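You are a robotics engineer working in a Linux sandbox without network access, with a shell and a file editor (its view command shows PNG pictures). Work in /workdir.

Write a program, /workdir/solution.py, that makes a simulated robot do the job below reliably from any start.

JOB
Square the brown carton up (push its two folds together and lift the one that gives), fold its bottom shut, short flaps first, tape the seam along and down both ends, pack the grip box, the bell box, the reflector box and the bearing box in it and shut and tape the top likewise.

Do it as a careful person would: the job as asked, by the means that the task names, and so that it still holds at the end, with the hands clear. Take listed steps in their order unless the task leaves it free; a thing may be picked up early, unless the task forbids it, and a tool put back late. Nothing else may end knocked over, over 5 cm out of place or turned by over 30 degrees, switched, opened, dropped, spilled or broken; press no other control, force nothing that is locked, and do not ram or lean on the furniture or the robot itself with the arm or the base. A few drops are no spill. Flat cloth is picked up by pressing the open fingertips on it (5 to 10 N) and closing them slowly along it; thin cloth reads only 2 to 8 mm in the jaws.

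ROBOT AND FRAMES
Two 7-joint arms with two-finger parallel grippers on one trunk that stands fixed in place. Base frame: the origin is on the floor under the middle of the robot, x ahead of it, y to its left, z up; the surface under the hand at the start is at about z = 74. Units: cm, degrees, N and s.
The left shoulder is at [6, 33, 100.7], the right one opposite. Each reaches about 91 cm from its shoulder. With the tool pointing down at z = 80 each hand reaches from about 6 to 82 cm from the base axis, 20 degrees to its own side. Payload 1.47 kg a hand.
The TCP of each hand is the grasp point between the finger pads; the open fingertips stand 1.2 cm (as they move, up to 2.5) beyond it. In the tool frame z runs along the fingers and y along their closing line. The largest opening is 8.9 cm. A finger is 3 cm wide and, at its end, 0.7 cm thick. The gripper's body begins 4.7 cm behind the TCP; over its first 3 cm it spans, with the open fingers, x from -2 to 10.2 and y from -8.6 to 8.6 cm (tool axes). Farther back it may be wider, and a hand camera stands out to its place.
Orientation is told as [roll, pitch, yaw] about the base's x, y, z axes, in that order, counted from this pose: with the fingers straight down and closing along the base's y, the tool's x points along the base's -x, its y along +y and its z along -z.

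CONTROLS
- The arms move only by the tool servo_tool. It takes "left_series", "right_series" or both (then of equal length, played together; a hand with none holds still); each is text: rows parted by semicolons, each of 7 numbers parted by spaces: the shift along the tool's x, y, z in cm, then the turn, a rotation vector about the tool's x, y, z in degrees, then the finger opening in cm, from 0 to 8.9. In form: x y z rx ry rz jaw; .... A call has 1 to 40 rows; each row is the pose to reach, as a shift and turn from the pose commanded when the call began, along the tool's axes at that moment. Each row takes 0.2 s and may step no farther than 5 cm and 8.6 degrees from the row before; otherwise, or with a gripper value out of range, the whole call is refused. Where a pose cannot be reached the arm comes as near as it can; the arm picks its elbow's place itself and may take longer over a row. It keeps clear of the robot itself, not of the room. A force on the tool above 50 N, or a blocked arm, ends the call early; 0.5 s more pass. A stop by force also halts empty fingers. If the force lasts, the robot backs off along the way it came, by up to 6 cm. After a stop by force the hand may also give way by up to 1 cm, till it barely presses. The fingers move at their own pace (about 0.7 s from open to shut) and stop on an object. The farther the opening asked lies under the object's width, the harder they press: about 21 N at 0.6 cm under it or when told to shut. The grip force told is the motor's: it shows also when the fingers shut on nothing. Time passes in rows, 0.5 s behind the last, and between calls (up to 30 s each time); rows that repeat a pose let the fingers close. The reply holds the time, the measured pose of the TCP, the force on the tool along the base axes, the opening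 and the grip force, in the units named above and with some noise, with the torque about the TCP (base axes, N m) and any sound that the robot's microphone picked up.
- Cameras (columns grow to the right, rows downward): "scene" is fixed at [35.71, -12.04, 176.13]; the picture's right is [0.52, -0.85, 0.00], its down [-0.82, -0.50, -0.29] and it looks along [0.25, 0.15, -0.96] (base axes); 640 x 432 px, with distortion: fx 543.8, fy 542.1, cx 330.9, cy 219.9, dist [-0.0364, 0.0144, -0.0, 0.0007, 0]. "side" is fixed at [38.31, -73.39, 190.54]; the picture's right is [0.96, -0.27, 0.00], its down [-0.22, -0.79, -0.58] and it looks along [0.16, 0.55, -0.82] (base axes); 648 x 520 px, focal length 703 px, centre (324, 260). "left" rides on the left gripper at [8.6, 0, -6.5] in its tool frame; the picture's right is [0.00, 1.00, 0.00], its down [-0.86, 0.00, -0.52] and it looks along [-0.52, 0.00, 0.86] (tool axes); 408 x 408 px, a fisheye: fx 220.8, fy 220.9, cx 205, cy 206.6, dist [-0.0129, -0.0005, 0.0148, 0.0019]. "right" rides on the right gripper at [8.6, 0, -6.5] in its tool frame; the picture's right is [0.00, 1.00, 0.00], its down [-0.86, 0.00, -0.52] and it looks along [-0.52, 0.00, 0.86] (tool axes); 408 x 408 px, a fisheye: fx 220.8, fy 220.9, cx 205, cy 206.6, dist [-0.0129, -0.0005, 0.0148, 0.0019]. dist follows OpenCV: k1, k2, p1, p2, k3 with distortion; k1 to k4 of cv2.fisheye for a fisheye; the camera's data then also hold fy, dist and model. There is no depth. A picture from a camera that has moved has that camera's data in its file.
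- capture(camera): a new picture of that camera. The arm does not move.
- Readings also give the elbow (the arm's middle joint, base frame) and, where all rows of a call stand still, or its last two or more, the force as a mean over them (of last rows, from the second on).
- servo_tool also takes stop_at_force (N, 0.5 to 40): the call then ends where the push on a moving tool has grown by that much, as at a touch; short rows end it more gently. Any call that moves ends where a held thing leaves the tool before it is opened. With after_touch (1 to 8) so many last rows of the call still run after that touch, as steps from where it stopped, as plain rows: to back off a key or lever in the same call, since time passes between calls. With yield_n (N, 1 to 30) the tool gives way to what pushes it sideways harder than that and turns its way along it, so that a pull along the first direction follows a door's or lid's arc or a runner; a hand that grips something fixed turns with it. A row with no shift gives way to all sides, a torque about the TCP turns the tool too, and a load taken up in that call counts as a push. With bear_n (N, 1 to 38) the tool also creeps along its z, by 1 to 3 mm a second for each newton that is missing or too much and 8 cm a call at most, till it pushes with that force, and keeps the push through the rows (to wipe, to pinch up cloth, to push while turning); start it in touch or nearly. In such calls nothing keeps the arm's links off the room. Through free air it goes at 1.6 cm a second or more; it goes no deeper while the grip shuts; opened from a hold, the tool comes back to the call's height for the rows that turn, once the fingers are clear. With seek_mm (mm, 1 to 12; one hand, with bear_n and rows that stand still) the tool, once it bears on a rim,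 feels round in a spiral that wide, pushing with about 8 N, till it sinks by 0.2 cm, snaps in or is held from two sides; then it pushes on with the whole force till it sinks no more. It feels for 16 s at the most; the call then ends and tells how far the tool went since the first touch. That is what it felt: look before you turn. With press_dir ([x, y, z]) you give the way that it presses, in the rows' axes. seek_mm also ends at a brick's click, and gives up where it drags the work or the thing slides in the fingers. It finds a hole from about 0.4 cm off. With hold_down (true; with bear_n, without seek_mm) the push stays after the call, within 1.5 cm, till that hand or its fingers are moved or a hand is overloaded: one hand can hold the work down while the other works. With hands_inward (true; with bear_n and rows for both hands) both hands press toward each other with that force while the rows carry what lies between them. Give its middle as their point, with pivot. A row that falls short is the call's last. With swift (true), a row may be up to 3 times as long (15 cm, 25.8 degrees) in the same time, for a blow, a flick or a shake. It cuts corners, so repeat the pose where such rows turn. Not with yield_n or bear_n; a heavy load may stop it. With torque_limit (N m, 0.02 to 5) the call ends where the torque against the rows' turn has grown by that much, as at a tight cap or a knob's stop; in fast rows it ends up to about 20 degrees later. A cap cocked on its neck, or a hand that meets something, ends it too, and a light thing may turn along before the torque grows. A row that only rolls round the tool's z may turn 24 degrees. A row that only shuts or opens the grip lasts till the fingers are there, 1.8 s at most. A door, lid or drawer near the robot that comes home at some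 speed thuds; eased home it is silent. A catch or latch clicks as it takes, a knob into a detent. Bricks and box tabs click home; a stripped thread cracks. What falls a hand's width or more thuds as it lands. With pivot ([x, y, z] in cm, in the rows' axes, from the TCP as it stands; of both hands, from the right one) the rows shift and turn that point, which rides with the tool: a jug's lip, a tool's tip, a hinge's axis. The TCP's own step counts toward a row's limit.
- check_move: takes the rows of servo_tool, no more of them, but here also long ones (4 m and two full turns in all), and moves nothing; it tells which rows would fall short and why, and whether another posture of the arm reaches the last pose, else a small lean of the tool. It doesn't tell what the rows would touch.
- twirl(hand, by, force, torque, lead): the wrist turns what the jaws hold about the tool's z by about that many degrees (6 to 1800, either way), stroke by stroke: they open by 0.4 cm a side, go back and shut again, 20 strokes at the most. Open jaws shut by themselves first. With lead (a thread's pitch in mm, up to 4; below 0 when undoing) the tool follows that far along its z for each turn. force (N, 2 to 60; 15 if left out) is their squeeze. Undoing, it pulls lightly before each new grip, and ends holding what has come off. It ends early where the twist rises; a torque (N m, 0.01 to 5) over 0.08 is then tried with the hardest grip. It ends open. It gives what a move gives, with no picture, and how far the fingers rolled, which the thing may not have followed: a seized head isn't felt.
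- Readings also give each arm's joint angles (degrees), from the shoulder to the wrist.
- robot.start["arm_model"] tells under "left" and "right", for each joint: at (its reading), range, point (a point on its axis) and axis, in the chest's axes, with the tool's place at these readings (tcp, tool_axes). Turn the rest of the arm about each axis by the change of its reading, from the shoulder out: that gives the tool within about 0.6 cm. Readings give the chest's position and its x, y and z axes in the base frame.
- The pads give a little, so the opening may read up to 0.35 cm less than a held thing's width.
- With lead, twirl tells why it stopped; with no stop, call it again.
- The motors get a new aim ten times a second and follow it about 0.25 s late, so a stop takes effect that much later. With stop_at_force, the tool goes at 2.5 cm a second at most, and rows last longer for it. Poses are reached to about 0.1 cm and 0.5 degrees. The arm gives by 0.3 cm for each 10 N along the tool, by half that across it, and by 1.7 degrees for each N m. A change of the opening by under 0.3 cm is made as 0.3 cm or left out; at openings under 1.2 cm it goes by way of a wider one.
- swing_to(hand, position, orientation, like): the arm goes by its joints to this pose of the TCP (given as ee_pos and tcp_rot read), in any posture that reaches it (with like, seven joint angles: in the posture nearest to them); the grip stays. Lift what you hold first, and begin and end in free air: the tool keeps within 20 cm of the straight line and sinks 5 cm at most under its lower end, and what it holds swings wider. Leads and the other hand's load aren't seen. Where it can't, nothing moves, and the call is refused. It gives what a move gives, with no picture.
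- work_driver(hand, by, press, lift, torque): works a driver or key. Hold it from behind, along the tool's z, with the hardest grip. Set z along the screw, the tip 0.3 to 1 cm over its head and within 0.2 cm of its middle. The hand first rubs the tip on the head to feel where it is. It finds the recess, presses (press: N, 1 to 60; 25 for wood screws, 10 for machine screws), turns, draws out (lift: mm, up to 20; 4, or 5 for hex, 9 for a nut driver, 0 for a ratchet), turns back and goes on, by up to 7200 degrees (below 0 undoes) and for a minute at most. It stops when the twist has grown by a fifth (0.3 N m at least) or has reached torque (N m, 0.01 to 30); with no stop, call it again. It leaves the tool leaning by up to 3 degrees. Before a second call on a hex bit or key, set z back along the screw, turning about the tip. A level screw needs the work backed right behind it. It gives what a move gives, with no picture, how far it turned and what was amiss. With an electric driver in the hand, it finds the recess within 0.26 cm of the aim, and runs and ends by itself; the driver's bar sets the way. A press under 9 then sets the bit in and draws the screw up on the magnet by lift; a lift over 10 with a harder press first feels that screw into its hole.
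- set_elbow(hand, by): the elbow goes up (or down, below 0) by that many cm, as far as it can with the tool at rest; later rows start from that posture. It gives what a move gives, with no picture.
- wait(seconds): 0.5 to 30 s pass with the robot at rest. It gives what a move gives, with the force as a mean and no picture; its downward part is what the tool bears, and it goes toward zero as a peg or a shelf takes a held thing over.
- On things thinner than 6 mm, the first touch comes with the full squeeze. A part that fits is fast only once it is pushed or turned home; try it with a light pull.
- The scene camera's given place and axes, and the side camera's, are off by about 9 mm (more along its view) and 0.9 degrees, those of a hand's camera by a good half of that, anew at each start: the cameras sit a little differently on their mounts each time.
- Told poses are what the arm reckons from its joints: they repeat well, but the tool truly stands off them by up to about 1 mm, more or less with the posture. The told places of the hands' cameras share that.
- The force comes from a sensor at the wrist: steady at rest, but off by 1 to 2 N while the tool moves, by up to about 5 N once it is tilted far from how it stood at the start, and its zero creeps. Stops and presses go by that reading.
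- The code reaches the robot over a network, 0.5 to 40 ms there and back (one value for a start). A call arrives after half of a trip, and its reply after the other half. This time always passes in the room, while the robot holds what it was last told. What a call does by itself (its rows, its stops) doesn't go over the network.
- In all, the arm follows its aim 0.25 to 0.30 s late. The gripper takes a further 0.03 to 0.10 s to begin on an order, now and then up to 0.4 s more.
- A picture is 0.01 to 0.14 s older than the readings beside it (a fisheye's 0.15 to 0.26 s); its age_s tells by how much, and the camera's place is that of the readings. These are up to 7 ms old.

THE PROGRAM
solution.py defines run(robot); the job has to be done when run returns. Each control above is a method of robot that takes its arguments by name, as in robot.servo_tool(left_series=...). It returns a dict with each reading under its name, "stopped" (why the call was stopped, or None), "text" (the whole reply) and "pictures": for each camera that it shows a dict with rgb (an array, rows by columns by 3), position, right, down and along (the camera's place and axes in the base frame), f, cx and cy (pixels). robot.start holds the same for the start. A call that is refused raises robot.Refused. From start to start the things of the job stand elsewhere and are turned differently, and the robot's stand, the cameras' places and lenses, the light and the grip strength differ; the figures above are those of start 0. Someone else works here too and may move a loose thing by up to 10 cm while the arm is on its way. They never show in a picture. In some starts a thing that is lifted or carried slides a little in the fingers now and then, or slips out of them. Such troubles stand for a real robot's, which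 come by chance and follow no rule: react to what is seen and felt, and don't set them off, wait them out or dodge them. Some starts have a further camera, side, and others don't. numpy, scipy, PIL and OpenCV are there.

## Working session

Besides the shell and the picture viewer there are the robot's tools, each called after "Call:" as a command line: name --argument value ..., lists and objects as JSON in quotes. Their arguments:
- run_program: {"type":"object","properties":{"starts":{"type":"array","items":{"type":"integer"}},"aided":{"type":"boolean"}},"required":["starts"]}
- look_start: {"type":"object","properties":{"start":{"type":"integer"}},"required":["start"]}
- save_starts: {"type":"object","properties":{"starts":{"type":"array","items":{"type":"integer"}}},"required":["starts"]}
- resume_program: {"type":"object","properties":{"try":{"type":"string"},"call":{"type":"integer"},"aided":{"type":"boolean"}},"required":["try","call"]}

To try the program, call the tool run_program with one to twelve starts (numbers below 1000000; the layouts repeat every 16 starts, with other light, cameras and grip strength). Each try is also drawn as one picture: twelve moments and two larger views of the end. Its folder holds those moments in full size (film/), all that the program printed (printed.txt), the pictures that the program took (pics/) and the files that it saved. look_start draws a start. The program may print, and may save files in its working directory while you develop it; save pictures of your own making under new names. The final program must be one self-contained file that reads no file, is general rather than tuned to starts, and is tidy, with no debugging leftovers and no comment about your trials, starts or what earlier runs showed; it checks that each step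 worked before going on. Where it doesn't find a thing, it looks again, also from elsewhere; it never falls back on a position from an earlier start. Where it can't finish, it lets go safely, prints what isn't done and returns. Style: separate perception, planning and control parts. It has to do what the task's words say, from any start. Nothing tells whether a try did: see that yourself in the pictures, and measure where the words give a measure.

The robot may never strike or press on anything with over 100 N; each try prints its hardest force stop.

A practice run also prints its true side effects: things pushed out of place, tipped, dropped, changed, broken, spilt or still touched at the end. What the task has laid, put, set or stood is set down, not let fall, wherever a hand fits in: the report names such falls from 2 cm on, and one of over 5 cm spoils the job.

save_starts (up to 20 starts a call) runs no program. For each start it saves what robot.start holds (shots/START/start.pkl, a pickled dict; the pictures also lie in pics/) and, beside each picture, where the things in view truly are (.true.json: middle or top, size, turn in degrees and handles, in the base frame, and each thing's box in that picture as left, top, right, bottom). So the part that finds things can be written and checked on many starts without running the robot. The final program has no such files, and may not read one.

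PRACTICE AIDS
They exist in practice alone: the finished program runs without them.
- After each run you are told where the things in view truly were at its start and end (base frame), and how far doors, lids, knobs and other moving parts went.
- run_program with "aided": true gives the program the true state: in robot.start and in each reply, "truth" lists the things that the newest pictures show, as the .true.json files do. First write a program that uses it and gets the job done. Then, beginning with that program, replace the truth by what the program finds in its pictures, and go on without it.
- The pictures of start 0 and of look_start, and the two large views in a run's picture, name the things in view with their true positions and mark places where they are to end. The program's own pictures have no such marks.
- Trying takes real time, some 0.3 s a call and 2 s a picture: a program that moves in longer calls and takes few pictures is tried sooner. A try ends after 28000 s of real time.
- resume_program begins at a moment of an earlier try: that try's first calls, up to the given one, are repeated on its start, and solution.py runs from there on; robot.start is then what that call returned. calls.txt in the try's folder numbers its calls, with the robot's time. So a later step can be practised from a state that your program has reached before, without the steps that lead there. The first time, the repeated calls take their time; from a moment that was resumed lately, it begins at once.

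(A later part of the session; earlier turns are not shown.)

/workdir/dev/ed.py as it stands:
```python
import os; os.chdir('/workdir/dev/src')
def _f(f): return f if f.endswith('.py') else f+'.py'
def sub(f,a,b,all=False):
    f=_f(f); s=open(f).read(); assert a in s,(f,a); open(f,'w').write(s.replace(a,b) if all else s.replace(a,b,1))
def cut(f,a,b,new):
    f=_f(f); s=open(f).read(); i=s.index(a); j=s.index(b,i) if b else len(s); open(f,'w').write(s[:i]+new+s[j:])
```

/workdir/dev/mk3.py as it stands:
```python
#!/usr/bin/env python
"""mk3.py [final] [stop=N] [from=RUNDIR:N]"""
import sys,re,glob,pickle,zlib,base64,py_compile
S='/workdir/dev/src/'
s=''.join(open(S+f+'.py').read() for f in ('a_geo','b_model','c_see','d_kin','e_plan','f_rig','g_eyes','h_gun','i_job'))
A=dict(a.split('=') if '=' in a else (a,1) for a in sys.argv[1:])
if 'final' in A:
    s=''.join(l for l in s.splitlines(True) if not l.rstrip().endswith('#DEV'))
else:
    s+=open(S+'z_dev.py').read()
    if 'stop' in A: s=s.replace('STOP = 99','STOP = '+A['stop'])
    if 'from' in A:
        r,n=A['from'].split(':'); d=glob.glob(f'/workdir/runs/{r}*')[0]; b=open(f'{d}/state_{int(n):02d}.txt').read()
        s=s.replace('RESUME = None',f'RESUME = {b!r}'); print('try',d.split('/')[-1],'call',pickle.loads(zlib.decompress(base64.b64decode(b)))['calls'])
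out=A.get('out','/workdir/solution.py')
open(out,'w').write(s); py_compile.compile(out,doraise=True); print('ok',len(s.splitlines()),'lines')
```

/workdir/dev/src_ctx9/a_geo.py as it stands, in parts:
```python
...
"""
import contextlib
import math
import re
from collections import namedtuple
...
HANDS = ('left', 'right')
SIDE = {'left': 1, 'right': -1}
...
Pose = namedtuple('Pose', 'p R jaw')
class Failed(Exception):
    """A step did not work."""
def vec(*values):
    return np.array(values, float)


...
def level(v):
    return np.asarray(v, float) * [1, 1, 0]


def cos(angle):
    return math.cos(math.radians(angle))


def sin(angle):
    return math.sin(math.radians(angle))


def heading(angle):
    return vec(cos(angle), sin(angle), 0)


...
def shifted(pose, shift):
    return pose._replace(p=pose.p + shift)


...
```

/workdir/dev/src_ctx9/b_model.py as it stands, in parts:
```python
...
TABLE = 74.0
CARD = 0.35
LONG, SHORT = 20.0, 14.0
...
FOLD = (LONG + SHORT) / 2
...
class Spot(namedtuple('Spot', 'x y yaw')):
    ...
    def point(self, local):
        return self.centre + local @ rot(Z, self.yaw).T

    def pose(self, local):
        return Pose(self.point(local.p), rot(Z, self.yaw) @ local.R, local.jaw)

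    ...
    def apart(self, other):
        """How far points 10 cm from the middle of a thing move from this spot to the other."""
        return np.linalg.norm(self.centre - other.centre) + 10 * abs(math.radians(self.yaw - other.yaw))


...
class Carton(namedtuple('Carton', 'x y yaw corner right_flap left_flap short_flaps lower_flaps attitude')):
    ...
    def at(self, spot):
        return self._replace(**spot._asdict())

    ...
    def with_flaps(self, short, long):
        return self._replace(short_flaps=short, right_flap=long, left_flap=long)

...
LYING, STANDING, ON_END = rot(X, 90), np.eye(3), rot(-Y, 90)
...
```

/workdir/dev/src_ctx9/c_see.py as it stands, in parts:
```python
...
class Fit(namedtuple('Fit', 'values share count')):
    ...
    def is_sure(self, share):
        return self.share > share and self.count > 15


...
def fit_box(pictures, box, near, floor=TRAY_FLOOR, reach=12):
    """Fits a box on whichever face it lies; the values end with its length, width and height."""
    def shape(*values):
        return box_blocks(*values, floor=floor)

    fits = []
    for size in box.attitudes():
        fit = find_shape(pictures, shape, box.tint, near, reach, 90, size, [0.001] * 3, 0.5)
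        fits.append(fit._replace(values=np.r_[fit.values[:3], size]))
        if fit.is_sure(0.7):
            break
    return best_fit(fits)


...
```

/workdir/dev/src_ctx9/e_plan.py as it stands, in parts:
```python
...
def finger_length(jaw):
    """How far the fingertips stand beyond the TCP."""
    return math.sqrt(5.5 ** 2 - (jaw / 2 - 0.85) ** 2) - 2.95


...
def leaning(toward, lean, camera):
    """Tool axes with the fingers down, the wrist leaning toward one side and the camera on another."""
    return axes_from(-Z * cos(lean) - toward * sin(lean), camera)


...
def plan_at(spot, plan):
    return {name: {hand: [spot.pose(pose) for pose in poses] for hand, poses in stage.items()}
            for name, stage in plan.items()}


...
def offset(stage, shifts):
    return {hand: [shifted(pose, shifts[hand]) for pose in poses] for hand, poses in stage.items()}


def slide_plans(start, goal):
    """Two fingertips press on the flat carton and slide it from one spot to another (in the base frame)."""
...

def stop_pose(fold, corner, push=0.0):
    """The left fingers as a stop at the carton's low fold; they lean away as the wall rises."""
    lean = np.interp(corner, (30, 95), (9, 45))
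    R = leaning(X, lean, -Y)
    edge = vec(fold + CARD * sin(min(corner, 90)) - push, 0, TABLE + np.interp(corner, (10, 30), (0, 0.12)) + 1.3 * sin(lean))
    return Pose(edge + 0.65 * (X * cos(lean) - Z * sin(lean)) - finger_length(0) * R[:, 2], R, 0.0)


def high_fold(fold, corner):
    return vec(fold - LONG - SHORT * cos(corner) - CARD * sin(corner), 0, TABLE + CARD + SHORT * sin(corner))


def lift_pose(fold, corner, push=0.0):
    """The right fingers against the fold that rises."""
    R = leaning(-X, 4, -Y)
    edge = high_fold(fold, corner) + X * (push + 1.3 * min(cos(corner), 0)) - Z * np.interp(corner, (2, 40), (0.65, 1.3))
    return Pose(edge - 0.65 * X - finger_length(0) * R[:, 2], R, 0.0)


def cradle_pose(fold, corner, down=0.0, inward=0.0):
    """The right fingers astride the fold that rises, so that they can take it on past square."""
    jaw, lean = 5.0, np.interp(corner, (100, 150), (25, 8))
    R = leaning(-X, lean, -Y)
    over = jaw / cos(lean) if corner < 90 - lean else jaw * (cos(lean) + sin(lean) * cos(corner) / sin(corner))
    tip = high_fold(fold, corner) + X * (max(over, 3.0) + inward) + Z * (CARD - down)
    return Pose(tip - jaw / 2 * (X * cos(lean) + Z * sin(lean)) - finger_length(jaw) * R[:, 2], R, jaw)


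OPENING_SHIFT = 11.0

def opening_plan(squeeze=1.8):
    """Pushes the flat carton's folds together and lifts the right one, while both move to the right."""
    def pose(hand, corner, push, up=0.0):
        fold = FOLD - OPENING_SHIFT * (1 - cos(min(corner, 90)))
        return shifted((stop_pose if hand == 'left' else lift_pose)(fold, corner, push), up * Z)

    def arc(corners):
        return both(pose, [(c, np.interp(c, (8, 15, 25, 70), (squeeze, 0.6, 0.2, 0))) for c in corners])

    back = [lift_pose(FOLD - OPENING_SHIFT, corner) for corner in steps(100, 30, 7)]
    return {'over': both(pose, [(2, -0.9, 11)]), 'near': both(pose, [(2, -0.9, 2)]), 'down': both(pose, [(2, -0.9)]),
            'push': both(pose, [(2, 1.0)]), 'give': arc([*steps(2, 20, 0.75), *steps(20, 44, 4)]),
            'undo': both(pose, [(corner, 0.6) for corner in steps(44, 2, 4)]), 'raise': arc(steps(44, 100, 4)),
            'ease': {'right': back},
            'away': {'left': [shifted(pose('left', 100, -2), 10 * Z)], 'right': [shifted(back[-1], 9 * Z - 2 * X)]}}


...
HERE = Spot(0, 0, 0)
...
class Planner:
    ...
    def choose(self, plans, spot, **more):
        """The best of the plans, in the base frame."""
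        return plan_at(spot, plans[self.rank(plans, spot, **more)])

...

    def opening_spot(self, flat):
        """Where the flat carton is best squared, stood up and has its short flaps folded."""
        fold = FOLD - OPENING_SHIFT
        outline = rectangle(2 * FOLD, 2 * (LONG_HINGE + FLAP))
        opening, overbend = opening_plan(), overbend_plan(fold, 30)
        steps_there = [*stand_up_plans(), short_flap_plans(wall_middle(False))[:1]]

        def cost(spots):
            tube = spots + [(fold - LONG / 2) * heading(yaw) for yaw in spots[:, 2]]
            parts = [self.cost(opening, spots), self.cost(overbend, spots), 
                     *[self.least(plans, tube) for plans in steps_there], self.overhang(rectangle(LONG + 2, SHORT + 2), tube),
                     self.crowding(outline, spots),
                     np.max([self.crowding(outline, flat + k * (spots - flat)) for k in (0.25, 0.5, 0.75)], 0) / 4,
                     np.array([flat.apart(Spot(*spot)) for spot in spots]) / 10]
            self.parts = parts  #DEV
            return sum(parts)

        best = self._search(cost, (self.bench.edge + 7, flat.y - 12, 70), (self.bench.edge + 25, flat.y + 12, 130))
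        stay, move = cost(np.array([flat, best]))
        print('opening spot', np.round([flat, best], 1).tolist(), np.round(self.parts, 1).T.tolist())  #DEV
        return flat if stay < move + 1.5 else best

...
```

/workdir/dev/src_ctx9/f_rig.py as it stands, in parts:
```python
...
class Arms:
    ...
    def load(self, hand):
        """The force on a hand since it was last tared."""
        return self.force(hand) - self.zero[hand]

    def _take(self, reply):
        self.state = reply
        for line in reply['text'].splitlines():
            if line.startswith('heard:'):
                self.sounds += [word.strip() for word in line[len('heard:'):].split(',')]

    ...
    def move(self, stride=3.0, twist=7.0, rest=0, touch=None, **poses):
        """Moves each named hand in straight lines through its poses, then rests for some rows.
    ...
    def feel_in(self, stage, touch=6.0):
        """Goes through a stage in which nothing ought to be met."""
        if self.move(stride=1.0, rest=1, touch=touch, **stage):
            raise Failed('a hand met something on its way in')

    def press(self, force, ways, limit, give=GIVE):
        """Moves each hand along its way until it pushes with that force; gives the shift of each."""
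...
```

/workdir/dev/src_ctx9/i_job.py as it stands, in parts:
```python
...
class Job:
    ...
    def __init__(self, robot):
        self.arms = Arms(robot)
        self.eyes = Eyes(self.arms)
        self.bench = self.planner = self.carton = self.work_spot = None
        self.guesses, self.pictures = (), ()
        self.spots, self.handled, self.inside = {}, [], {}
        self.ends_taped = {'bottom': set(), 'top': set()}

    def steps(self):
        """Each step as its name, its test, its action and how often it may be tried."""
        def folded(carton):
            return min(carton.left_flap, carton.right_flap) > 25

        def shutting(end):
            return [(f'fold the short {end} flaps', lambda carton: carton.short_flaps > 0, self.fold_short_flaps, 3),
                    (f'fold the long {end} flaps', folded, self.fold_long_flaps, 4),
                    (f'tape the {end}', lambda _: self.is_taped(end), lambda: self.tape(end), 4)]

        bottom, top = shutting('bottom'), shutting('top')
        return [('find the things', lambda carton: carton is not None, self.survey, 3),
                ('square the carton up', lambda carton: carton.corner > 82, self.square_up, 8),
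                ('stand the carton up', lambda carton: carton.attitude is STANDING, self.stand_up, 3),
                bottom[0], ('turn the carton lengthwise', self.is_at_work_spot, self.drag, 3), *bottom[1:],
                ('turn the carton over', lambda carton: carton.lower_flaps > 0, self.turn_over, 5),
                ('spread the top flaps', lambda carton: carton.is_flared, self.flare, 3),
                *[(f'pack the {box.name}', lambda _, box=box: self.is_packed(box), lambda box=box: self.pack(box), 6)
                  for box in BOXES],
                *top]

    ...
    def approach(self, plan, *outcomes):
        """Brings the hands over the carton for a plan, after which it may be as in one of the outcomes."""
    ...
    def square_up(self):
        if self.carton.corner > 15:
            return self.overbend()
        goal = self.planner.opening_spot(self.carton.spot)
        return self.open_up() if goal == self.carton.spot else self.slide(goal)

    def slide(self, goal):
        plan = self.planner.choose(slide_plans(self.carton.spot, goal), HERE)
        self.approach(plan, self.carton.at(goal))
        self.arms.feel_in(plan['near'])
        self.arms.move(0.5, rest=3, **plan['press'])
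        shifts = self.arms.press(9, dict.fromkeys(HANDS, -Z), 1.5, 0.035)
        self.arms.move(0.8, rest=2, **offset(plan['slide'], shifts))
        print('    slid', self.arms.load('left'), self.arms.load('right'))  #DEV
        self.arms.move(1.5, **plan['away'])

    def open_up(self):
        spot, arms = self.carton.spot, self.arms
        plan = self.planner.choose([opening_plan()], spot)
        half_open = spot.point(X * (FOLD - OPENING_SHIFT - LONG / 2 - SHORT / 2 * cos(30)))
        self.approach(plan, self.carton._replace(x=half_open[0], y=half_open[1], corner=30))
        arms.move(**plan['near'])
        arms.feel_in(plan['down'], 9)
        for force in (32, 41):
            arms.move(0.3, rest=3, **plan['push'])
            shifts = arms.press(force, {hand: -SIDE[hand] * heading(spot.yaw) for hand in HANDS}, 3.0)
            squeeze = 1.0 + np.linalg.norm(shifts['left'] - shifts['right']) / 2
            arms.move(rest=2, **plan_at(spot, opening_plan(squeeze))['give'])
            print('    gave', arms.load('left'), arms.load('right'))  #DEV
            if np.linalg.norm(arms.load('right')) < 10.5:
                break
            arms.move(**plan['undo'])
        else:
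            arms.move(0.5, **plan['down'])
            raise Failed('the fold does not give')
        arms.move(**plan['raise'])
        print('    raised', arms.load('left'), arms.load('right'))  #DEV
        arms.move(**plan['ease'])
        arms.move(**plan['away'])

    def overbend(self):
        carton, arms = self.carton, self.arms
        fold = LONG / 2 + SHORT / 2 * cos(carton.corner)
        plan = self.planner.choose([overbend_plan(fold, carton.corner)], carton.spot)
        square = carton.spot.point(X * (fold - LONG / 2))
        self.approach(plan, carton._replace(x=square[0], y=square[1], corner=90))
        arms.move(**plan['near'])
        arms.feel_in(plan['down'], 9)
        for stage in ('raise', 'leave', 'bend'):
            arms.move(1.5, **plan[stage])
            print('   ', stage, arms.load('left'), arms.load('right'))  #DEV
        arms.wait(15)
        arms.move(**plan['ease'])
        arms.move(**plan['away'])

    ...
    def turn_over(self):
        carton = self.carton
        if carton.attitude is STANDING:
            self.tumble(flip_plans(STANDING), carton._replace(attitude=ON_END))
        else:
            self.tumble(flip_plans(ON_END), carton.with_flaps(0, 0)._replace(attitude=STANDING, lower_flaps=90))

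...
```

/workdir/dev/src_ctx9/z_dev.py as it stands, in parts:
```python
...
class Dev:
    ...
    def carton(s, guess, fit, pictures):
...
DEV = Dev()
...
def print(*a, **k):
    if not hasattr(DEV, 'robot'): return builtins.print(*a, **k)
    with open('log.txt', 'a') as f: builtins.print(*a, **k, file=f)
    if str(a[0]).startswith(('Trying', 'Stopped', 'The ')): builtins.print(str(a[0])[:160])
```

```bash
cd /workdir; python - <<'E'
exec(open('/workdir/dev/ed.py').read())
sub('e_plan',"lean = np.interp(corner, (30, 95), (9, 45))","lean = np.interp(corner, (10, 30, 95), (4, 9, 45))")
sub('e_plan',"""    edge = vec(fold + CARD * sin(min(corner, 90)) - push, 0, TABLE + np.interp(corner, (10, 30), (0, 0.12)) + 1.3 * sin(lean))
    return Pose(edge + 0.65 * (X * cos(lean) - Z * sin(lean)) - finger_length(0) * R[:, 2], R, 0.0)
""","""    height = np.interp(corner, (10, 30), (0.04, 0.12)) + 1.3 * sin(lean)
    return edge_pose(vec(fold + CARD * sin(min(corner, 90)) - push, 0, TABLE + height), X, lean)
""")
sub('e_plan',"""    R = leaning(X, lean, -Y)
    height""","""    height""")
sub('e_plan','def stop_pose(','''def edge_pose(edge, out, lean):
    """Closed fingers that lean outward, with the inner edge of their tips at this place."""
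    R = leaning(out, lean, -Y)
    return Pose(edge + 0.65 * (out * cos(lean) - Z * sin(lean)) - finger_length(0) * R[:, 2], R, 0.0)


def stop_pose(''')
cut('e_plan','def lift_pose(','def cradle_pose','''def lift_pose(fold, corner, push=0.0):
    """The right fingers against the fold that rises; at first their edge sits in the notch of its hinge."""
    below = np.interp(corner, (2, 30, 70), (0.07, 0.3, 1.2))
    return edge_pose(high_fold(fold, corner) + X * (push + below * min(cos(corner), 0)) - Z * below, -X, 15)


''')
sub('e_plan','def opening_plan(squeeze=1.8):','def opening_plan(rise=0.0, squeeze=1.8):')
sub('e_plan',"""        return shifted((stop_pose if hand == 'left' else lift_pose)(fold, corner, push), up * Z)
""","""        if hand == 'left':
            return shifted(stop_pose(fold, corner, push), up * Z)
        return shifted(lift_pose(fold, corner, push), (up + rise) * Z)
""")
sub('e_plan','''    def opening_spot(self, flat):
        """Where the flat carton is best squared, stood up and has its short flaps folded."""''','''    def opening_spot(self, flat, slack):
        """Where the flat carton is best squared, stood up and has its short flaps folded.

        It stays where it is unless that costs more than slack over the best.
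        """''')
sub('e_plan',"return flat if stay < move + 1.5 else best","return flat if stay < move + slack or flat.apart(best) < 0.8 else best")
sub('a_geo','import contextlib\n','import contextlib\nimport itertools\n')
sub('i_job',"""        self.ends_taped = {'bottom'""","""        self.slides, self.openings = 0, itertools.cycle(((0, 26), (-0.1, 32), (0.08, 32), (-0.25, 34)))
        self.ends_taped = {'bottom'""")
sub('i_job',"self.square_up, 8)","self.square_up, 12)")
sub('i_job',"""        goal = self.planner.opening_spot(self.carton.spot)
        return self.open_up() if""","""        goal = self.planner.opening_spot(self.carton.spot, 1.5 * 2 ** self.slides)
        return self.open_up(*next(self.openings)) if""")
cut('i_job','    def slide(self, goal):','    def overbend(self):','''    def slide(self, goal):
        plan, arms = self.planner.choose(slide_plans(self.carton.spot, goal), HERE), self.arms
        self.approach(plan, self.carton.at(goal))
        self.slides += 1
        arms.feel_in(plan['near'])
        arms.move(0.5, rest=3, **plan['press'])
        shifts = arms.press(9, dict.fromkeys(HANDS, -Z), 1.5, 0.035)
        lag = {hand: arms.lag(hand) for hand in HANDS}
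        arms.move(0.8, rest=2, **offset(plan['slide'], shifts))
        print('    slid', arms.load('left'), arms.load('right'), *[arms.lag(h) - lag[h] for h in HANDS])  #DEV
        arms.move(0.3, rest=2, **{hand: shifted(arms.aim[hand], level(arms.lag(hand) - lag[hand])) for hand in HANDS})
        arms.move(1.5, **plan['away'])

    def open_up(self, rise, force):
        """Pushes the folds together with that force and lifts one; rise sets how high the fingers take it."""
        spot, arms = self.carton.spot, self.arms
        plan = self.planner.choose([opening_plan(rise)], spot)
        half_open = spot.point(X * (FOLD - OPENING_SHIFT - LONG / 2 - SHORT / 2 * cos(30)))
        self.approach(plan, self.carton._replace(x=half_open[0], y=half_open[1], corner=30))
        arms.move(**plan['near'])
        arms.feel_in(plan['down'], 9)
        arms.move(0.3, rest=3, **plan['push'])
        shifts = arms.press(force, {hand: -SIDE[hand] * heading(spot.yaw) for hand in HANDS}, 3.0)
        squeeze = 1.0 + np.linalg.norm(shifts['left'] - shifts['right']) / 2
        arms.move(rest=2, **plan_at(spot, opening_plan(rise, squeeze))['give'])
        print('    gave', rise, force, arms.load('left'), arms.load('right'))  #DEV
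        if np.linalg.norm(arms.load('right')) > 10.5:
            arms.move(**plan['undo'])
            arms.move(0.5, **plan['down'])
            raise Failed('the fold does not give')
        if np.linalg.norm(arms.load('right')) < 1.5:
            raise Failed('the fingers have slipped off the fold')
        arms.move(**plan['raise'])
        print('    raised', arms.load('left'), arms.load('right'))  #DEV
        arms.move(**plan['ease'])
        arms.move(**plan['away'])

''')
sub('f_rig','''    def _take(self, reply):''','''    def lag(self, hand):
        """How far the load holds a hand back from its aim."""
        return self.aim[hand].p - self.pose(hand).p

    def _take(self, reply):''')
sub('g_eyes',"            if fit.is_sure(0.7):\n                return Carton","            if fit.is_sure(0.7 - 0.075 * n):\n                return Carton")
sub('i_job',"carton._replace(attitude=ON_END))","carton.with_flaps(90, 90)._replace(attitude=ON_END))")
E
cd /workdir; grep -h "gave\|slid " runs/044*/log.txt | head -50; python dev/mk3.py stop=2
```

```text
    slid [ 2.6 -0.7  6.8] [ 2.3 -2.5  8.6]
    gave [ 0.4 16.9 -0.2] [ -0.2 -15.4   3.9]
    gave [ 0.5 17.1 -0.5] [ -0.2 -15.7   3.8]
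    gave [ 0.3 17.3 -0.4] [ -0.7 -15.5   3.8]
    gave [ 0.2  4.9 -1.6] [-0.3 -4.5  1.4]
    slid [0.8 0.4 6.8] [ 3.9 -0.4  8. ]
    gave [ 0.5 16.1 -0.3] [ -1.  -14.    3.6]
    gave [ 0.3 16.6 -0.2] [ -0.7 -14.1   3.8]
    gave [ 1.4 16.7 -0.1] [ -1.3 -14.2   3.5]
    gave [ 1.6 16.5  0.4] [ -1.  -14.6   3.7]
    gave [ 0.7 16.3  0.3] [ -0.8 -14.5   3.3]
    gave [ 0.4  4.2 -1.2] [-0.3 -4.3  1.2]
    slid [2.4 1.3 6.7] [ 3.5 -0.5  8.3]
    gave [ 1.8  4.9 -1.5] [-1.1 -5.5  2.1]
    slid [2.8 0.2 6.8] [ 1.9 -0.7  5.8]
    slid [1.5 0.2 6.9] [3.3 0.5 6.8]
    slid [0.4 2.  7.9] [ 2.1 -0.6  5.3]
    slid [-0.5  2.4  8.9] [ 2.5 -0.6  5.2]
    slid [0.4 1.8 7.7] [ 1.8 -0.2  7.3]
    slid [-2.4 -0.3  7.3] [-3.3 -3.4  9.9]
    slid [2.8 0.3 6.5] [2.3 0.1 7.2]
    slid [0.2 1.4 7.5] [ 2.5 -1.   5.7]
    slid [ 2.2 -0.4  7.2] [ 3.2 -2.3  8.7]
    slid [ 1.3 -0.1  6.3] [ 2.4 -0.9  5.7]
    gave [ 1.5  4.4 -1.4] [-1.2 -4.3  1.1]
    slid [ 2.3 -0.3  7.6] [ 4.  -0.8  9.1]
    gave [ 0.8  4.3 -1.2] [-1.4 -4.5  1.7]
    slid [2.2 0.9 6.7] [3.4 0.9 7.8]
    gave [-0.9 16.7  1.6] [  0.8 -13.3   3.4]
    gave [-1.5 16.4  0.9] [  0.6 -14.    3.7]
    gave [-1.6 16.4  1.1] [  0.6 -13.9   3.3]
    gave [-0.4  4.6 -1.2] [ 0.1 -4.3  1.1]
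    slid [2.6 0.  6.9] [ 3.6 -1.7  9.3]
    gave [ 0.6  4.4 -1.6] [-0.8 -4.9  2.3]
    slid [4.1 0.  9.2] [ 2.3 -1.4  7.9]
    slid [1.2 2.8 6.7] [-1.   0.6  7.8]
    slid [2.5 1.1 6.7] [-0.2  0.7  7.7]
    gave [-1.7 18.1  3.6] [  1.5 -14.6   3.7]
    gave [ 0.4  4.4 -1.1] [ 0.3 -4.3  1.2]
    slid [ 1.1 -1.3  5.9] [ 3.  -1.7  6.3]
    slid [-0.1 -0.8  7.1] [ 2.9 -1.6  6.8]
    slid [-0.3  0.8  6.8] [ 2.2 -0.9  6.8]
    slid [ 0.3 -2.   6.3] [ 0.2 -3.6  8. ]
    gave [ 3.9 16.8  0.3] [ -3.9 -14.6   3.9]
    slid [1.8 2.1 7.6] [1.9 1.9 7.1]
    gave [ 0.6  3.1 -1.5] [-1.  -3.9  1.5]
ok 2287 lines
```

Call:
run_program --starts '[27,31,34,37,39,44,35,36,38,40,41,42]' --aided true

```text
start 27: the program ran to its end; ended at 266 s after 121 calls; force stops 0; side effects: none; picture: runs/047_start27/film.png
truly, at the start (base frame, cm): grip box middle [62.1, 36.8, 75.9], turned 0.0 degrees; brown carton inside top [61.8, -3.2, 81.3], turned -106.0 degrees; bell box middle [62.0, 23.8, 76.4], turned 0.0 degrees; reflector box middle [71.3, 23.8, 75.7], turned 0.0 degrees; bearing box middle [71.4, 36.3, 75.9], turned 0.0 degrees; black spares tray middle [66.6, 31.3, 74.7], turned 0.0 degrees; brown carton back bottom flap middle [53.9, -15.4, 75.1], turned to 0.0 degrees (shut 90.0, open 0.0); brown carton right bottom flap middle [53.4, -18.4, 74.4], turned to -0.0 degrees (shut 90.0, open 0.0); brown carton front bottom flap middle [57.8, -2.0, 74.2], turned to 0.0 degrees (shut 90.0, open 0.0); brown carton left bottom flap middle [59.0, 0.8, 74.8], turned to 0.0 degrees (shut 90.0, open 0.0); brown carton back wall middle [61.9, -17.8, 75.1], turned to 178.0 degrees (shut 90.0, open 0.0); brown carton right wall middle [61.1, -20.7, 74.4],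 turned to 2.0 degrees (shut 90.0, open 0.0); brown carton left wall middle [66.7, -1.4, 74.8], turned to 2.0 degrees (shut 90.0, open 0.0)
truly, at the end (base frame, cm): brown carton middle [60.1, -8.2, 74.2], turned -99.0 degrees; grip box middle [62.1, 36.8, 75.9], turned 0.0 degrees; brown carton inside top [55.9, -7.5, 81.3], turned -99.0 degrees; bell box middle [62.0, 23.8, 76.4], turned 0.0 degrees; reflector box middle [71.3, 23.8, 75.7], turned 0.0 degrees; bearing box middle [71.4, 36.3, 75.9], turned 0.0 degrees; brown carton back bottom flap middle [51.9, -6.4, 88.5], turned to 0.0 degrees (shut 90.0, open 0.0); brown carton right bottom flap middle [50.6, -16.7, 81.4], turned to 0.0 degrees (shut 90.0, open 0.0); brown carton back wall middle [60.1, -7.7, 88.5], turned to 87.9 degrees (shut 90.0, open 0.0); brown carton right wall middle [58.5, -18.0, 81.4], turned to 92.1 degrees (shut 90.0, open 0.0); brown carton left bottom flap middle [53.8, 3.4, 81.4], turned to 0.0 degrees (shut 90.0, open 0.0); brown carton back top flap middle [68.4, -9.0, 88.5], turned to 0.0 degrees (shut 90.0, open 0.0); brown carton right top flap middle [66.4, -19.2, 81.4], turned to -0.0 degrees (shut 90.0, open 0.0); brown carton left wall middle [61.7, 2.1, 81.4], turned to 92.1 degrees (shut 90.0, open 0.0); brown carton left top flap middle [69.6, 0.9, 81.4], turned to 0.0 degrees (shut 90.0, open 0.0); brown carton front bottom flap middle [51.8, -6.9, 74.2], turned to 0.1 degrees (shut 90.0, open 0.0)
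truly, parts that move: brown carton back bottom flap turns from 90 (shut) to 0 (open) degrees: 0 at the start, 0 to 0 on the way, 0 at the end; brown carton right bottom flap turns from 90 (shut) to 0 (open) degrees: -0 at the start, -0 to -0 on the way, 0 at the end; brown carton front bottom flap turns from 90 (shut) to 0 (open) degrees: 0 at the start, 0 to 0.1 on the way, 0.1 at the end; brown carton left bottom flap turns from 90 (shut) to 0 (open) degrees: 0 at the start, 0 to 0 on the way, 0 at the end; brown carton back wall turns from 90 (shut) to 0 (open) degrees: 178 at the start, 45 to 178 on the way, 87.9 at the end; brown carton right wall turns from 90 (shut) to 0 (open) degrees: 2 at the start, 2 to 135 on the way, 92.1 at the end; brown carton left wall turns from 90 (shut) to 0 (open) degrees: 2 at the start, 2 to 135 on the way, 92.1 at the end; brown carton right top flap turns from 90 (shut) to 0 (open) degrees: -0 at the start, -0 to -0 on the way, -0 at the end
Trying to square the carton up: the fold does not give.
The carton is packed and taped.

start 31: the program ran to its end; ended at 270 s after 121 calls; force stops 0; side effects: none; picture: runs/047_start31/film.png
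truly, at the start (base frame, cm): grip box middle [55.2, 18.2, 75.9], turned -2.0 degrees; brown carton inside top [55.1, -16.9, 81.3], turned -103.0 degrees; bell box middle [54.7, 5.2, 76.4], turned -2.0 degrees; reflector box middle [64.0, 4.9, 75.7], turned -2.0 degrees; bearing box middle [64.5, 17.4, 75.9], turned -2.0 degrees; brown carton back bottom flap middle [47.8, -29.6, 75.1], turned to 0.0 degrees (shut 90.0, open 0.0); brown carton front bottom flap middle [51.0, -16.0, 74.2], turned to 0.0 degrees (shut 90.0, open 0.0); brown carton left bottom flap middle [52.1, -13.1, 74.8], turned to 0.0 degrees (shut 90.0, open 0.0); brown carton right bottom flap middle [47.5, -32.6, 74.4], turned to -0.0 degrees (shut 90.0, open 0.0); black spares tray middle [59.5, 12.5, 74.7], turned -2.0 degrees; brown carton back wall middle [56.0, -31.5, 75.1], turned to 178.0 degrees (shut 90.0, open 0.0); brown carton left wall middle [59.9, -14.9, 74.8], turned to 2.0 degrees (shut 90.0, open 0.0); brown carton right wall middle [55.3, -34.4, 74.4], turned to 2.0 degrees (shut 90.0, open 0.0); brown carton back top flap middle [64.2, -33.4, 75.1], turned to 0.0 degrees (shut 90.0, open 0.0); brown carton left top flap middle [67.7, -16.8, 74.8], turned to 0.0 degrees (shut 90.0, open 0.0); brown carton front top flap middle [67.4, -19.8, 74.2], turned to 0.0 degrees (shut 90.0, open 0.0)
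truly, at the end (base frame, cm): brown carton middle [53.7, -26.5, 74.2], turned -102.0 degrees; grip box middle [55.2, 18.2, 75.9], turned -2.0 degrees; brown carton inside top [49.6, -25.6, 81.3], turned -102.0 degrees; bell box middle [54.7, 5.2, 76.4], turned -2.0 degrees; reflector box middle [64.0, 4.9, 75.7], turned -2.0 degrees; bearing box middle [64.5, 17.4, 75.9], turned -2.0 degrees; brown carton back bottom flap middle [45.7, -24.2, 88.5], turned to 0.0 degrees (shut 90.0, open 0.0); brown carton back wall middle [53.8, -26.0, 88.5], turned to 87.9 degrees (shut 90.0, open 0.0); brown carton back top flap middle [62.0, -27.8, 88.5], turned to 0.0 degrees (shut 90.0, open 0.0); brown carton right bottom flap middle [43.8, -34.5, 81.4], turned to 0.0 degrees (shut 90.0, open 0.0); brown carton right wall middle [51.6, -36.2, 81.4], turned to 92.1 degrees (shut 90.0, open 0.0); brown carton left bottom flap middle [48.2, -14.6, 81.4], turned to 0.0 degrees (shut 90.0, open 0.0); brown carton left wall middle [56.0, -16.3, 81.4], turned to 92.1 degrees (shut 90.0, open 0.0); brown carton right top flap middle [59.4, -37.9, 81.4], turned to -0.0 degrees (shut 90.0, open 0.0); brown carton left top flap middle [63.8, -18.0, 81.4], turned to 0.0 degrees (shut 90.0, open 0.0); brown carton front bottom flap middle [45.5, -24.7, 74.2], turned to 0.1 degrees (shut 90.0, open 0.0)
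truly, parts that move: brown carton back bottom flap turns from 90 (shut) to 0 (open) degrees: 0 at the start, 0 to 0 on the way, 0 at the end; brown carton front bottom flap turns from 90 (shut) to 0 (open) degrees: 0 at the start, 0 to 0.1 on the way, 0.1 at the end; brown carton left bottom flap turns from 90 (shut) to 0 (open) degrees: 0 at the start, 0 to 0 on the way, 0 at the end; brown carton right bottom flap turns from 90 (shut) to 0 (open) degrees: -0 at the start, -0 to -0 on the way, 0 at the end; brown carton back wall turns from 90 (shut) to 0 (open) degrees: 178 at the start, 45 to 178 on the way, 87.9 at the end; brown carton left wall turns from 90 (shut) to 0 (open) degrees: 2 at the start, 2 to 135 on the way, 92.1 at the end; brown carton right wall turns from 90 (shut) to 0 (open) degrees: 2 at the start, 2 to 135 on the way, 92.1 at the end; brown carton back top flap turns from 90 (shut) to 0 (open) degrees: 0 at the start, 0 to 0 on the way, 0 at the end
Trying to square the carton up: the fold does not give.
The carton is packed and taped.

start 34: the program ran to its end; ended at 198 s after 94 calls; force stops 0; side effects: none; picture: runs/047_start34/film.png
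truly, at the start (base frame, cm): brown carton middle [64.6, -4.3, 74.2], turned -72.0 degrees; grip box middle [57.1, 32.8, 75.9], turned 3.0 degrees; brown carton inside top [60.6, -5.6, 81.3], turned -72.0 degrees; bell box middle [57.8, 19.8, 76.4], turned 3.0 degrees; reflector box middle [67.1, 20.3, 75.7], turned 3.0 degrees; bearing box middle [66.4, 32.8, 75.9], turned 3.0 degrees; brown carton left bottom flap middle [56.1, -3.9, 74.8], turned to 0.0 degrees (shut 90.0, open 0.0); brown carton front bottom flap middle [56.6, -6.8, 74.2], turned to 0.0 degrees (shut 90.0, open 0.0); brown carton back bottom flap middle [60.9, -20.2, 75.1], turned to 0.0 degrees (shut 90.0, open 0.0); black spares tray middle [61.9, 27.5, 74.7], turned 3.0 degrees; brown carton left wall middle [63.7, -1.4, 74.8], turned to 2.0 degrees (shut 90.0, open 0.0); brown carton back wall middle [68.9, -17.6, 75.1], turned to 178.0 degrees (shut 90.0, open 0.0); brown carton left top flap middle [71.3, 1.0, 74.8], turned to 0.0 degrees (shut 90.0, open 0.0); brown carton front top flap middle [72.6, -1.8, 74.2], turned to 0.0 degrees (shut 90.0, open 0.0); brown carton back top flap middle [76.9, -15.1, 75.1], turned to 0.0 degrees (shut 90.0, open 0.0)
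truly, at the end (base frame, cm): brown carton middle [61.2, -16.6, 74.2], turned -88.0 degrees; grip box middle [57.1, 32.8, 75.9], turned 3.0 degrees; brown carton inside top [57.0, -16.8, 81.3], turned -88.0 degrees; bell box middle [57.8, 19.8, 76.4], turned 3.0 degrees; reflector box middle [67.1, 20.3, 75.7], turned 3.0 degrees; bearing box middle [66.4, 32.8, 75.9], turned 3.0 degrees; brown carton back bottom flap middle [52.8, -16.4, 88.5], turned to 0.0 degrees (shut 90.0, open 0.0); brown carton back wall middle [61.2, -16.0, 88.5], turned to 87.9 degrees (shut 90.0, open 0.0); brown carton right bottom flap middle [53.6, -26.8, 81.4], turned to 0.0 degrees (shut 90.0, open 0.0); brown carton right wall middle [61.6, -26.5, 81.4], turned to 92.1 degrees (shut 90.0, open 0.0); brown carton back top flap middle [69.5, -15.7, 88.5], turned to 0.0 degrees (shut 90.0, open 0.0); brown carton left bottom flap middle [52.8, -6.5, 81.4], turned to 0.0 degrees (shut 90.0, open 0.0); brown carton right top flap middle [69.6, -26.2, 81.4], turned to -0.0 degrees (shut 90.0, open 0.0); brown carton left wall middle [60.7, -6.1, 81.4], turned to 92.1 degrees (shut 90.0, open 0.0); brown carton front bottom flap middle [52.8, -16.9, 74.2], turned to 0.1 degrees (shut 90.0, open 0.0); black spares tray middle [61.9, 27.5, 74.7], turned 3.0 degrees
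truly, parts that move: brown carton left bottom flap turns from 90 (shut) to 0 (open) degrees: 0 at the start, 0 to 0 on the way, 0 at the end; brown carton front bottom flap turns from 90 (shut) to 0 (open) degrees: 0 at the start, 0 to 0.1 on the way, 0.1 at the end; brown carton back bottom flap turns from 90 (shut) to 0 (open) degrees: 0 at the start, 0 to 0 on the way, 0 at the end; brown carton left wall turns from 90 (shut) to 0 (open) degrees: 2 at the start, 2 to 135 on the way, 92.1 at the end; brown carton back wall turns from 90 (shut) to 0 (open) degrees: 178 at the start, 45 to 178 on the way, 87.9 at the end; brown carton left top flap turns from 90 (shut) to 0 (open) degrees: 0 at the start, 0 to 0 on the way, 0 at the end; brown carton front top flap turns from 90 (shut) to 0 (open) degrees: 0 at the start, 0 to 0.3 on the way, 0.3 at the end; brown carton back top flap turns from 90 (shut) to 0 (open) degrees: 0 at the start, 0 to 0 on the way, 0 at the end
The carton is packed and taped.

start 37: the program ran to its end; ended at 196 s after 94 calls; force stops 0; side effects: none; picture: runs/047_start37/film.png
truly, at the start (base frame, cm): brown carton middle [63.3, -6.3, 74.2], turned -83.0 degrees; grip box middle [65.0, 25.3, 75.9], turned -108.0 degrees; brown carton inside top [59.1, -6.8, 81.3], turned -83.0 degrees; bell box middle [52.6, 29.4, 76.4], turned -108.0 degrees; reflector box middle [49.7, 20.6, 75.7], turned -108.0 degrees; bearing box middle [61.6, 16.6, 75.9], turned -108.0 degrees; brown carton left bottom flap middle [55.0, -4.2, 74.8], turned to 0.0 degrees (shut 90.0, open 0.0); brown carton front bottom flap middle [55.0, -7.3, 74.2], turned to 0.0 degrees (shut 90.0, open 0.0); black spares tray middle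 [58.3, 22.8, 74.7], turned -108.0 degrees; brown carton back bottom flap middle [56.6, -21.2, 75.1], turned to 0.0 degrees (shut 90.0, open 0.0); brown carton left wall middle [62.9, -3.3, 74.8], turned to 2.0 degrees (shut 90.0, open 0.0); brown carton back wall middle [64.9, -20.2, 75.1], turned to 178.0 degrees (shut 90.0, open 0.0)
truly, at the end (base frame, cm): brown carton middle [50.7, -12.7, 74.2], turned -98.0 degrees; grip box middle [65.0, 25.3, 75.9], turned -108.0 degrees; brown carton inside top [46.5, -12.1, 81.3], turned -98.0 degrees; bell box middle [52.6, 29.4, 76.4], turned -108.0 degrees; reflector box middle [49.7, 20.6, 75.7], turned -108.0 degrees; bearing box middle [61.6, 16.6, 75.9], turned -108.0 degrees; brown carton back wall middle [50.8, -12.2, 88.5], turned to 87.9 degrees (shut 90.0, open 0.0); brown carton back bottom flap middle [42.5, -11.0, 88.5], turned to 0.0 degrees (shut 90.0, open 0.0); brown carton back top flap middle [59.1, -13.4, 88.5], turned to 0.0 degrees (shut 90.0, open 0.0); brown carton right wall middle [49.3, -22.5, 81.4], turned to 92.1 degrees (shut 90.0, open 0.0); brown carton right bottom flap middle [41.4, -21.4, 81.4], turned to 0.0 degrees (shut 90.0, open 0.0); brown carton right top flap middle [57.2, -23.7, 81.4], turned to -0.0 degrees (shut 90.0, open 0.0); brown carton left bottom flap middle [44.3, -1.2, 81.4], turned to 0.0 degrees (shut 90.0, open 0.0); brown carton left wall middle [52.2, -2.4, 81.4], turned to 92.1 degrees (shut 90.0, open 0.0); black spares tray middle [58.3, 22.8, 74.7], turned -108.0 degrees; red tape gun middle [59.6, -38.9, 76.9], turned 22.0 degrees
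truly, parts that move: brown carton left bottom flap turns from 90 (shut) to 0 (open) degrees: 0 at the start, 0 to 0 on the way, 0 at the end; brown carton front bottom flap turns from 90 (shut) to 0 (open) degrees: 0 at the start, 0 to 0.1 on the way, 0.1 at the end; brown carton back bottom flap turns from 90 (shut) to 0 (open) degrees: 0 at the start, 0 to 0 on the way, 0 at the end; brown carton left wall turns from 90 (shut) to 0 (open) degrees: 2 at the start, 2 to 135 on the way, 92.1 at the end; brown carton back wall turns from 90 (shut) to 0 (open) degrees: 178 at the start, 45 to 178 on the way, 87.9 at the end; brown carton left top flap turns from 90 (shut) to 0 (open) degrees: 0 at the start, 0 to 0 on the way, 0 at the end; brown carton front top flap turns from 90 (shut) to 0 (open) degrees: 0 at the start, 0 to 0.1 on the way, 0 at the end; brown carton back top flap turns from 90 (shut) to 0 (open) degrees: 0 at the start, 0 to 0 on the way, 0 at the end
The carton is packed and taped.

start 39: the program ran to its end; ended at 278 s after 133 calls; force stops 0; side effects: none; picture: runs/047_start39/film.png
truly, at the start (base frame, cm): grip box middle [72.8, 12.0, 75.9], turned -77.0 degrees; brown carton inside top [67.2, -20.0, 81.3], turned -124.0 degrees; bell box middle [60.2, 9.1, 76.4], turned -77.0 degrees; reflector box middle [62.3, 0.0, 75.7], turned -77.0 degrees; bearing box middle [74.5, 2.9, 75.9], turned -77.0 degrees; brown carton back bottom flap middle [55.8, -29.2, 75.1], turned to 0.0 degrees (shut 90.0, open 0.0); brown carton right bottom flap middle [54.5, -32.0, 74.4], turned to -0.0 degrees (shut 90.0, open 0.0); brown carton front bottom flap middle [63.7, -17.7, 74.2], turned to 0.0 degrees (shut 90.0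, open 0.0); brown carton left bottom flap middle [65.7, -15.4, 74.8], turned to 0.0 degrees (shut 90.0, open 0.0); brown carton back wall middle [62.8, -34.0, 75.1], turned to 178.0 degrees (shut 90.0, open 0.0); brown carton right wall middle [61.1, -36.5, 74.4], turned to 2.0 degrees (shut 90.0, open 0.0); black spares tray middle [68.5, 6.4, 74.7], turned -77.0 degrees; brown carton left wall middle [72.3, -19.9, 74.8], turned to 2.0 degrees (shut 90.0, open 0.0)
truly, at the end (base frame, cm): brown carton middle [57.1, -29.0, 74.2], turned -84.0 degrees; grip box middle [72.8, 12.0, 75.9], turned -77.0 degrees; brown carton inside top [52.9, -29.5, 81.3], turned -84.0 degrees; bell box middle [60.2, 9.1, 76.4], turned -77.0 degrees; reflector box middle [62.3, 0.0, 75.7], turned -77.0 degrees; bearing box middle [74.5, 2.9, 75.9], turned -77.0 degrees; brown carton back bottom flap middle [48.7, -29.4, 88.5], turned to 0.0 degrees (shut 90.0, open 0.0); brown carton back wall middle [57.0, -28.5, 88.5], turned to 87.8 degrees (shut 90.0, open 0.0); brown carton back top flap middle [65.4, -27.6, 88.5], turned to 0.0 degrees (shut 90.0, open 0.0); brown carton left bottom flap middle [48.0, -19.5, 81.4], turned to 0.0 degrees (shut 90.0, open 0.0); brown carton left wall middle [56.0, -18.6, 81.4], turned to 92.2 degrees (shut 90.0, open 0.0); brown carton right bottom flap middle [50.2, -39.7, 81.4], turned to 0.0 degrees (shut 90.0, open 0.0); brown carton right wall middle [58.1, -38.9, 81.4], turned to 92.2 degrees (shut 90.0, open 0.0); brown carton left top flap middle [63.9, -17.8, 81.4], turned to 0.0 degrees (shut 90.0, open 0.0); brown carton right top flap middle [66.1, -38.0, 81.4], turned to -0.0 degrees (shut 90.0, open 0.0); brown carton front bottom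 flap middle [48.8, -29.9, 74.2], turned to 0.1 degrees (shut 90.0, open 0.0)
truly, parts that move: brown carton back bottom flap turns from 90 (shut) to 0 (open) degrees: 0 at the start, 0 to 0 on the way, 0 at the end; brown carton right bottom flap turns from 90 (shut) to 0 (open) degrees: -0 at the start, -0 to -0 on the way, 0 at the end; brown carton front bottom flap turns from 90 (shut) to 0 (open) degrees: 0 at the start, 0 to 0.1 on the way, 0.1 at the end; brown carton left bottom flap turns from 90 (shut) to 0 (open) degrees: 0 at the start, 0 to 0 on the way, 0 at the end; brown carton back wall turns from 90 (shut) to 0 (open) degrees: 178 at the start, 45 to 178 on the way, 87.8 at the end; brown carton right wall turns from 90 (shut) to 0 (open) degrees: 2 at the start, 2 to 135 on the way, 92.2 at the end; brown carton left wall turns from 90 (shut) to 0 (open) degrees: 2 at the start, 2 to 135 on the way, 92.2 at the end; brown carton right top flap turns from 90 (shut) to 0 (open) degrees: -0 at the start, -0 to -0 on the way, -0 at the end
Trying to square the carton up: left hand out of reach, approached as far as the arm can: row 8 (row 8: joint 1 at its end (1 is at the shoulder); short by 2.1 
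The carton is packed and taped.

start 44: the program ran to its end; ended at 360 s after 165 calls; force stops 0; side effects: none; picture: runs/047_start44/film.png
truly, at the start (base frame, cm): brown carton middle [58.2, -14.6, 74.2], turned -97.0 degrees; grip box middle [63.1, 6.9, 75.9], turned 90.0 degrees; brown carton inside top [54.0, -14.1, 81.3], turned -97.0 degrees; bell box middle [76.1, 6.9, 76.4], turned 90.0 degrees; reflector box middle [76.0, 16.2, 75.7], turned 90.0 degrees; bearing box middle [63.5, 16.2, 75.9], turned 90.0 degrees; brown carton back wall middle [56.5, -28.5, 75.1], turned to 178.0 degrees (shut 90.0, open 0.0); brown carton back top flap middle [64.8, -29.5, 75.1], turned to 0.0 degrees (shut 90.0, open 0.0); brown carton front top flap middle [66.5, -15.6, 74.2], turned to 0.0 degrees (shut 90.0, open 0.0); brown carton left top flap middle [66.5, -12.5, 74.8], turned to 0.0 degrees (shut 90.0, open 0.0); brown carton left wall middle [58.5, -11.6, 74.8], turned to 2.0 degrees (shut 90.0, open 0.0); brown carton back bottom flap middle [48.2, -27.5, 75.1], turned to 0.0 degrees (shut 90.0, open 0.0); brown carton front bottom flap middle [49.8, -13.6, 74.2], turned to 0.0 degrees (shut 90.0, open 0.0); brown carton left bottom flap middle [50.6, -10.6, 74.8], turned to 0.0 degrees (shut 90.0, open 0.0); red tape gun middle [66.1, -50.4, 76.9], turned -13.0 degrees; black spares tray middle [68.5, 11.4, 74.7], turned 90.0 degrees
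truly, at the end (base frame, cm): brown carton middle [54.2, -24.1, 74.2], turned -105.0 degrees; grip box middle [63.1, 6.9, 75.9], turned 90.0 degrees; brown carton inside top [50.2, -23.0, 81.3], turned -105.0 degrees; bell box middle [76.1, 6.9, 76.4], turned 90.0 degrees; reflector box middle [76.0, 16.2, 75.7], turned 90.0 degrees; bearing box middle [63.5, 16.2, 75.9], turned 90.0 degrees; brown carton back bottom flap middle [46.3, -21.4, 88.5], turned to 0.0 degrees (shut 90.0, open 0.0); brown carton back wall middle [54.4, -23.6, 88.5], turned to 87.9 degrees (shut 90.0, open 0.0); brown carton back top flap middle [62.5, -25.7, 88.5], turned to 0.0 degrees (shut 90.0, open 0.0); brown carton right bottom flap middle [43.9, -31.6, 81.4], turned to 0.0 degrees (shut 90.0, open 0.0); brown carton right wall middle [51.7, -33.6, 81.4], turned to 92.1 degrees (shut 90.0, open 0.0); brown carton left bottom flap middle [49.2, -11.9, 81.4], turned to 0.0 degrees (shut 90.0, open 0.0); brown carton right top flap middle [59.4, -35.7, 81.4], turned to -0.0 degrees (shut 90.0, open 0.0); brown carton left wall middle [56.9, -14.0, 81.4], turned to 92.1 degrees (shut 90.0, open 0.0); brown carton left top flap middle [64.7, -16.0, 81.4], turned to 0.0 degrees (shut 90.0, open 0.0); brown carton front bottom flap middle [46.1, -21.9, 74.2], turned to 0.1 degrees (shut 90.0, open 0.0)
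truly, parts that move: brown carton back wall turns from 90 (shut) to 0 (open) degrees: 178 at the start, 45 to 178 on the way, 87.9 at the end; brown carton back top flap turns from 90 (shut) to 0 (open) degrees: 0 at the start, 0 to 0 on the way, 0 at the end; brown carton front top flap turns from 90 (shut) to 0 (open) degrees: 0 at the start, 0 to 0.1 on the way, 0.1 at the end; brown carton left top flap turns from 90 (shut) to 0 (open) degrees: 0 at the start, 0 to 0 on the way, 0 at the end; brown carton left wall turns from 90 (shut) to 0 (open) degrees: 2 at the start, 2 to 135 on the way, 92.1 at the end; brown carton back bottom flap turns from 90 (shut) to 0 (open) degrees: 0 at the start, 0 to 0 on the way, 0 at the end; brown carton front bottom flap turns from 90 (shut) to 0 (open) degrees: 0 at the start, 0 to 0.1 on the way, 0.1 at the end; brown carton left bottom flap turns from 90 (shut) to 0 (open) degrees: 0 at the start, 0 to 0 on the way, 0 at the end
Trying to square the carton up: the fold does not give.
The carton is packed and taped.

start 35: the program ran to its end; ended at 270 s after 120 calls; force stops 0; side effects: none; picture: runs/047_start35/film.png
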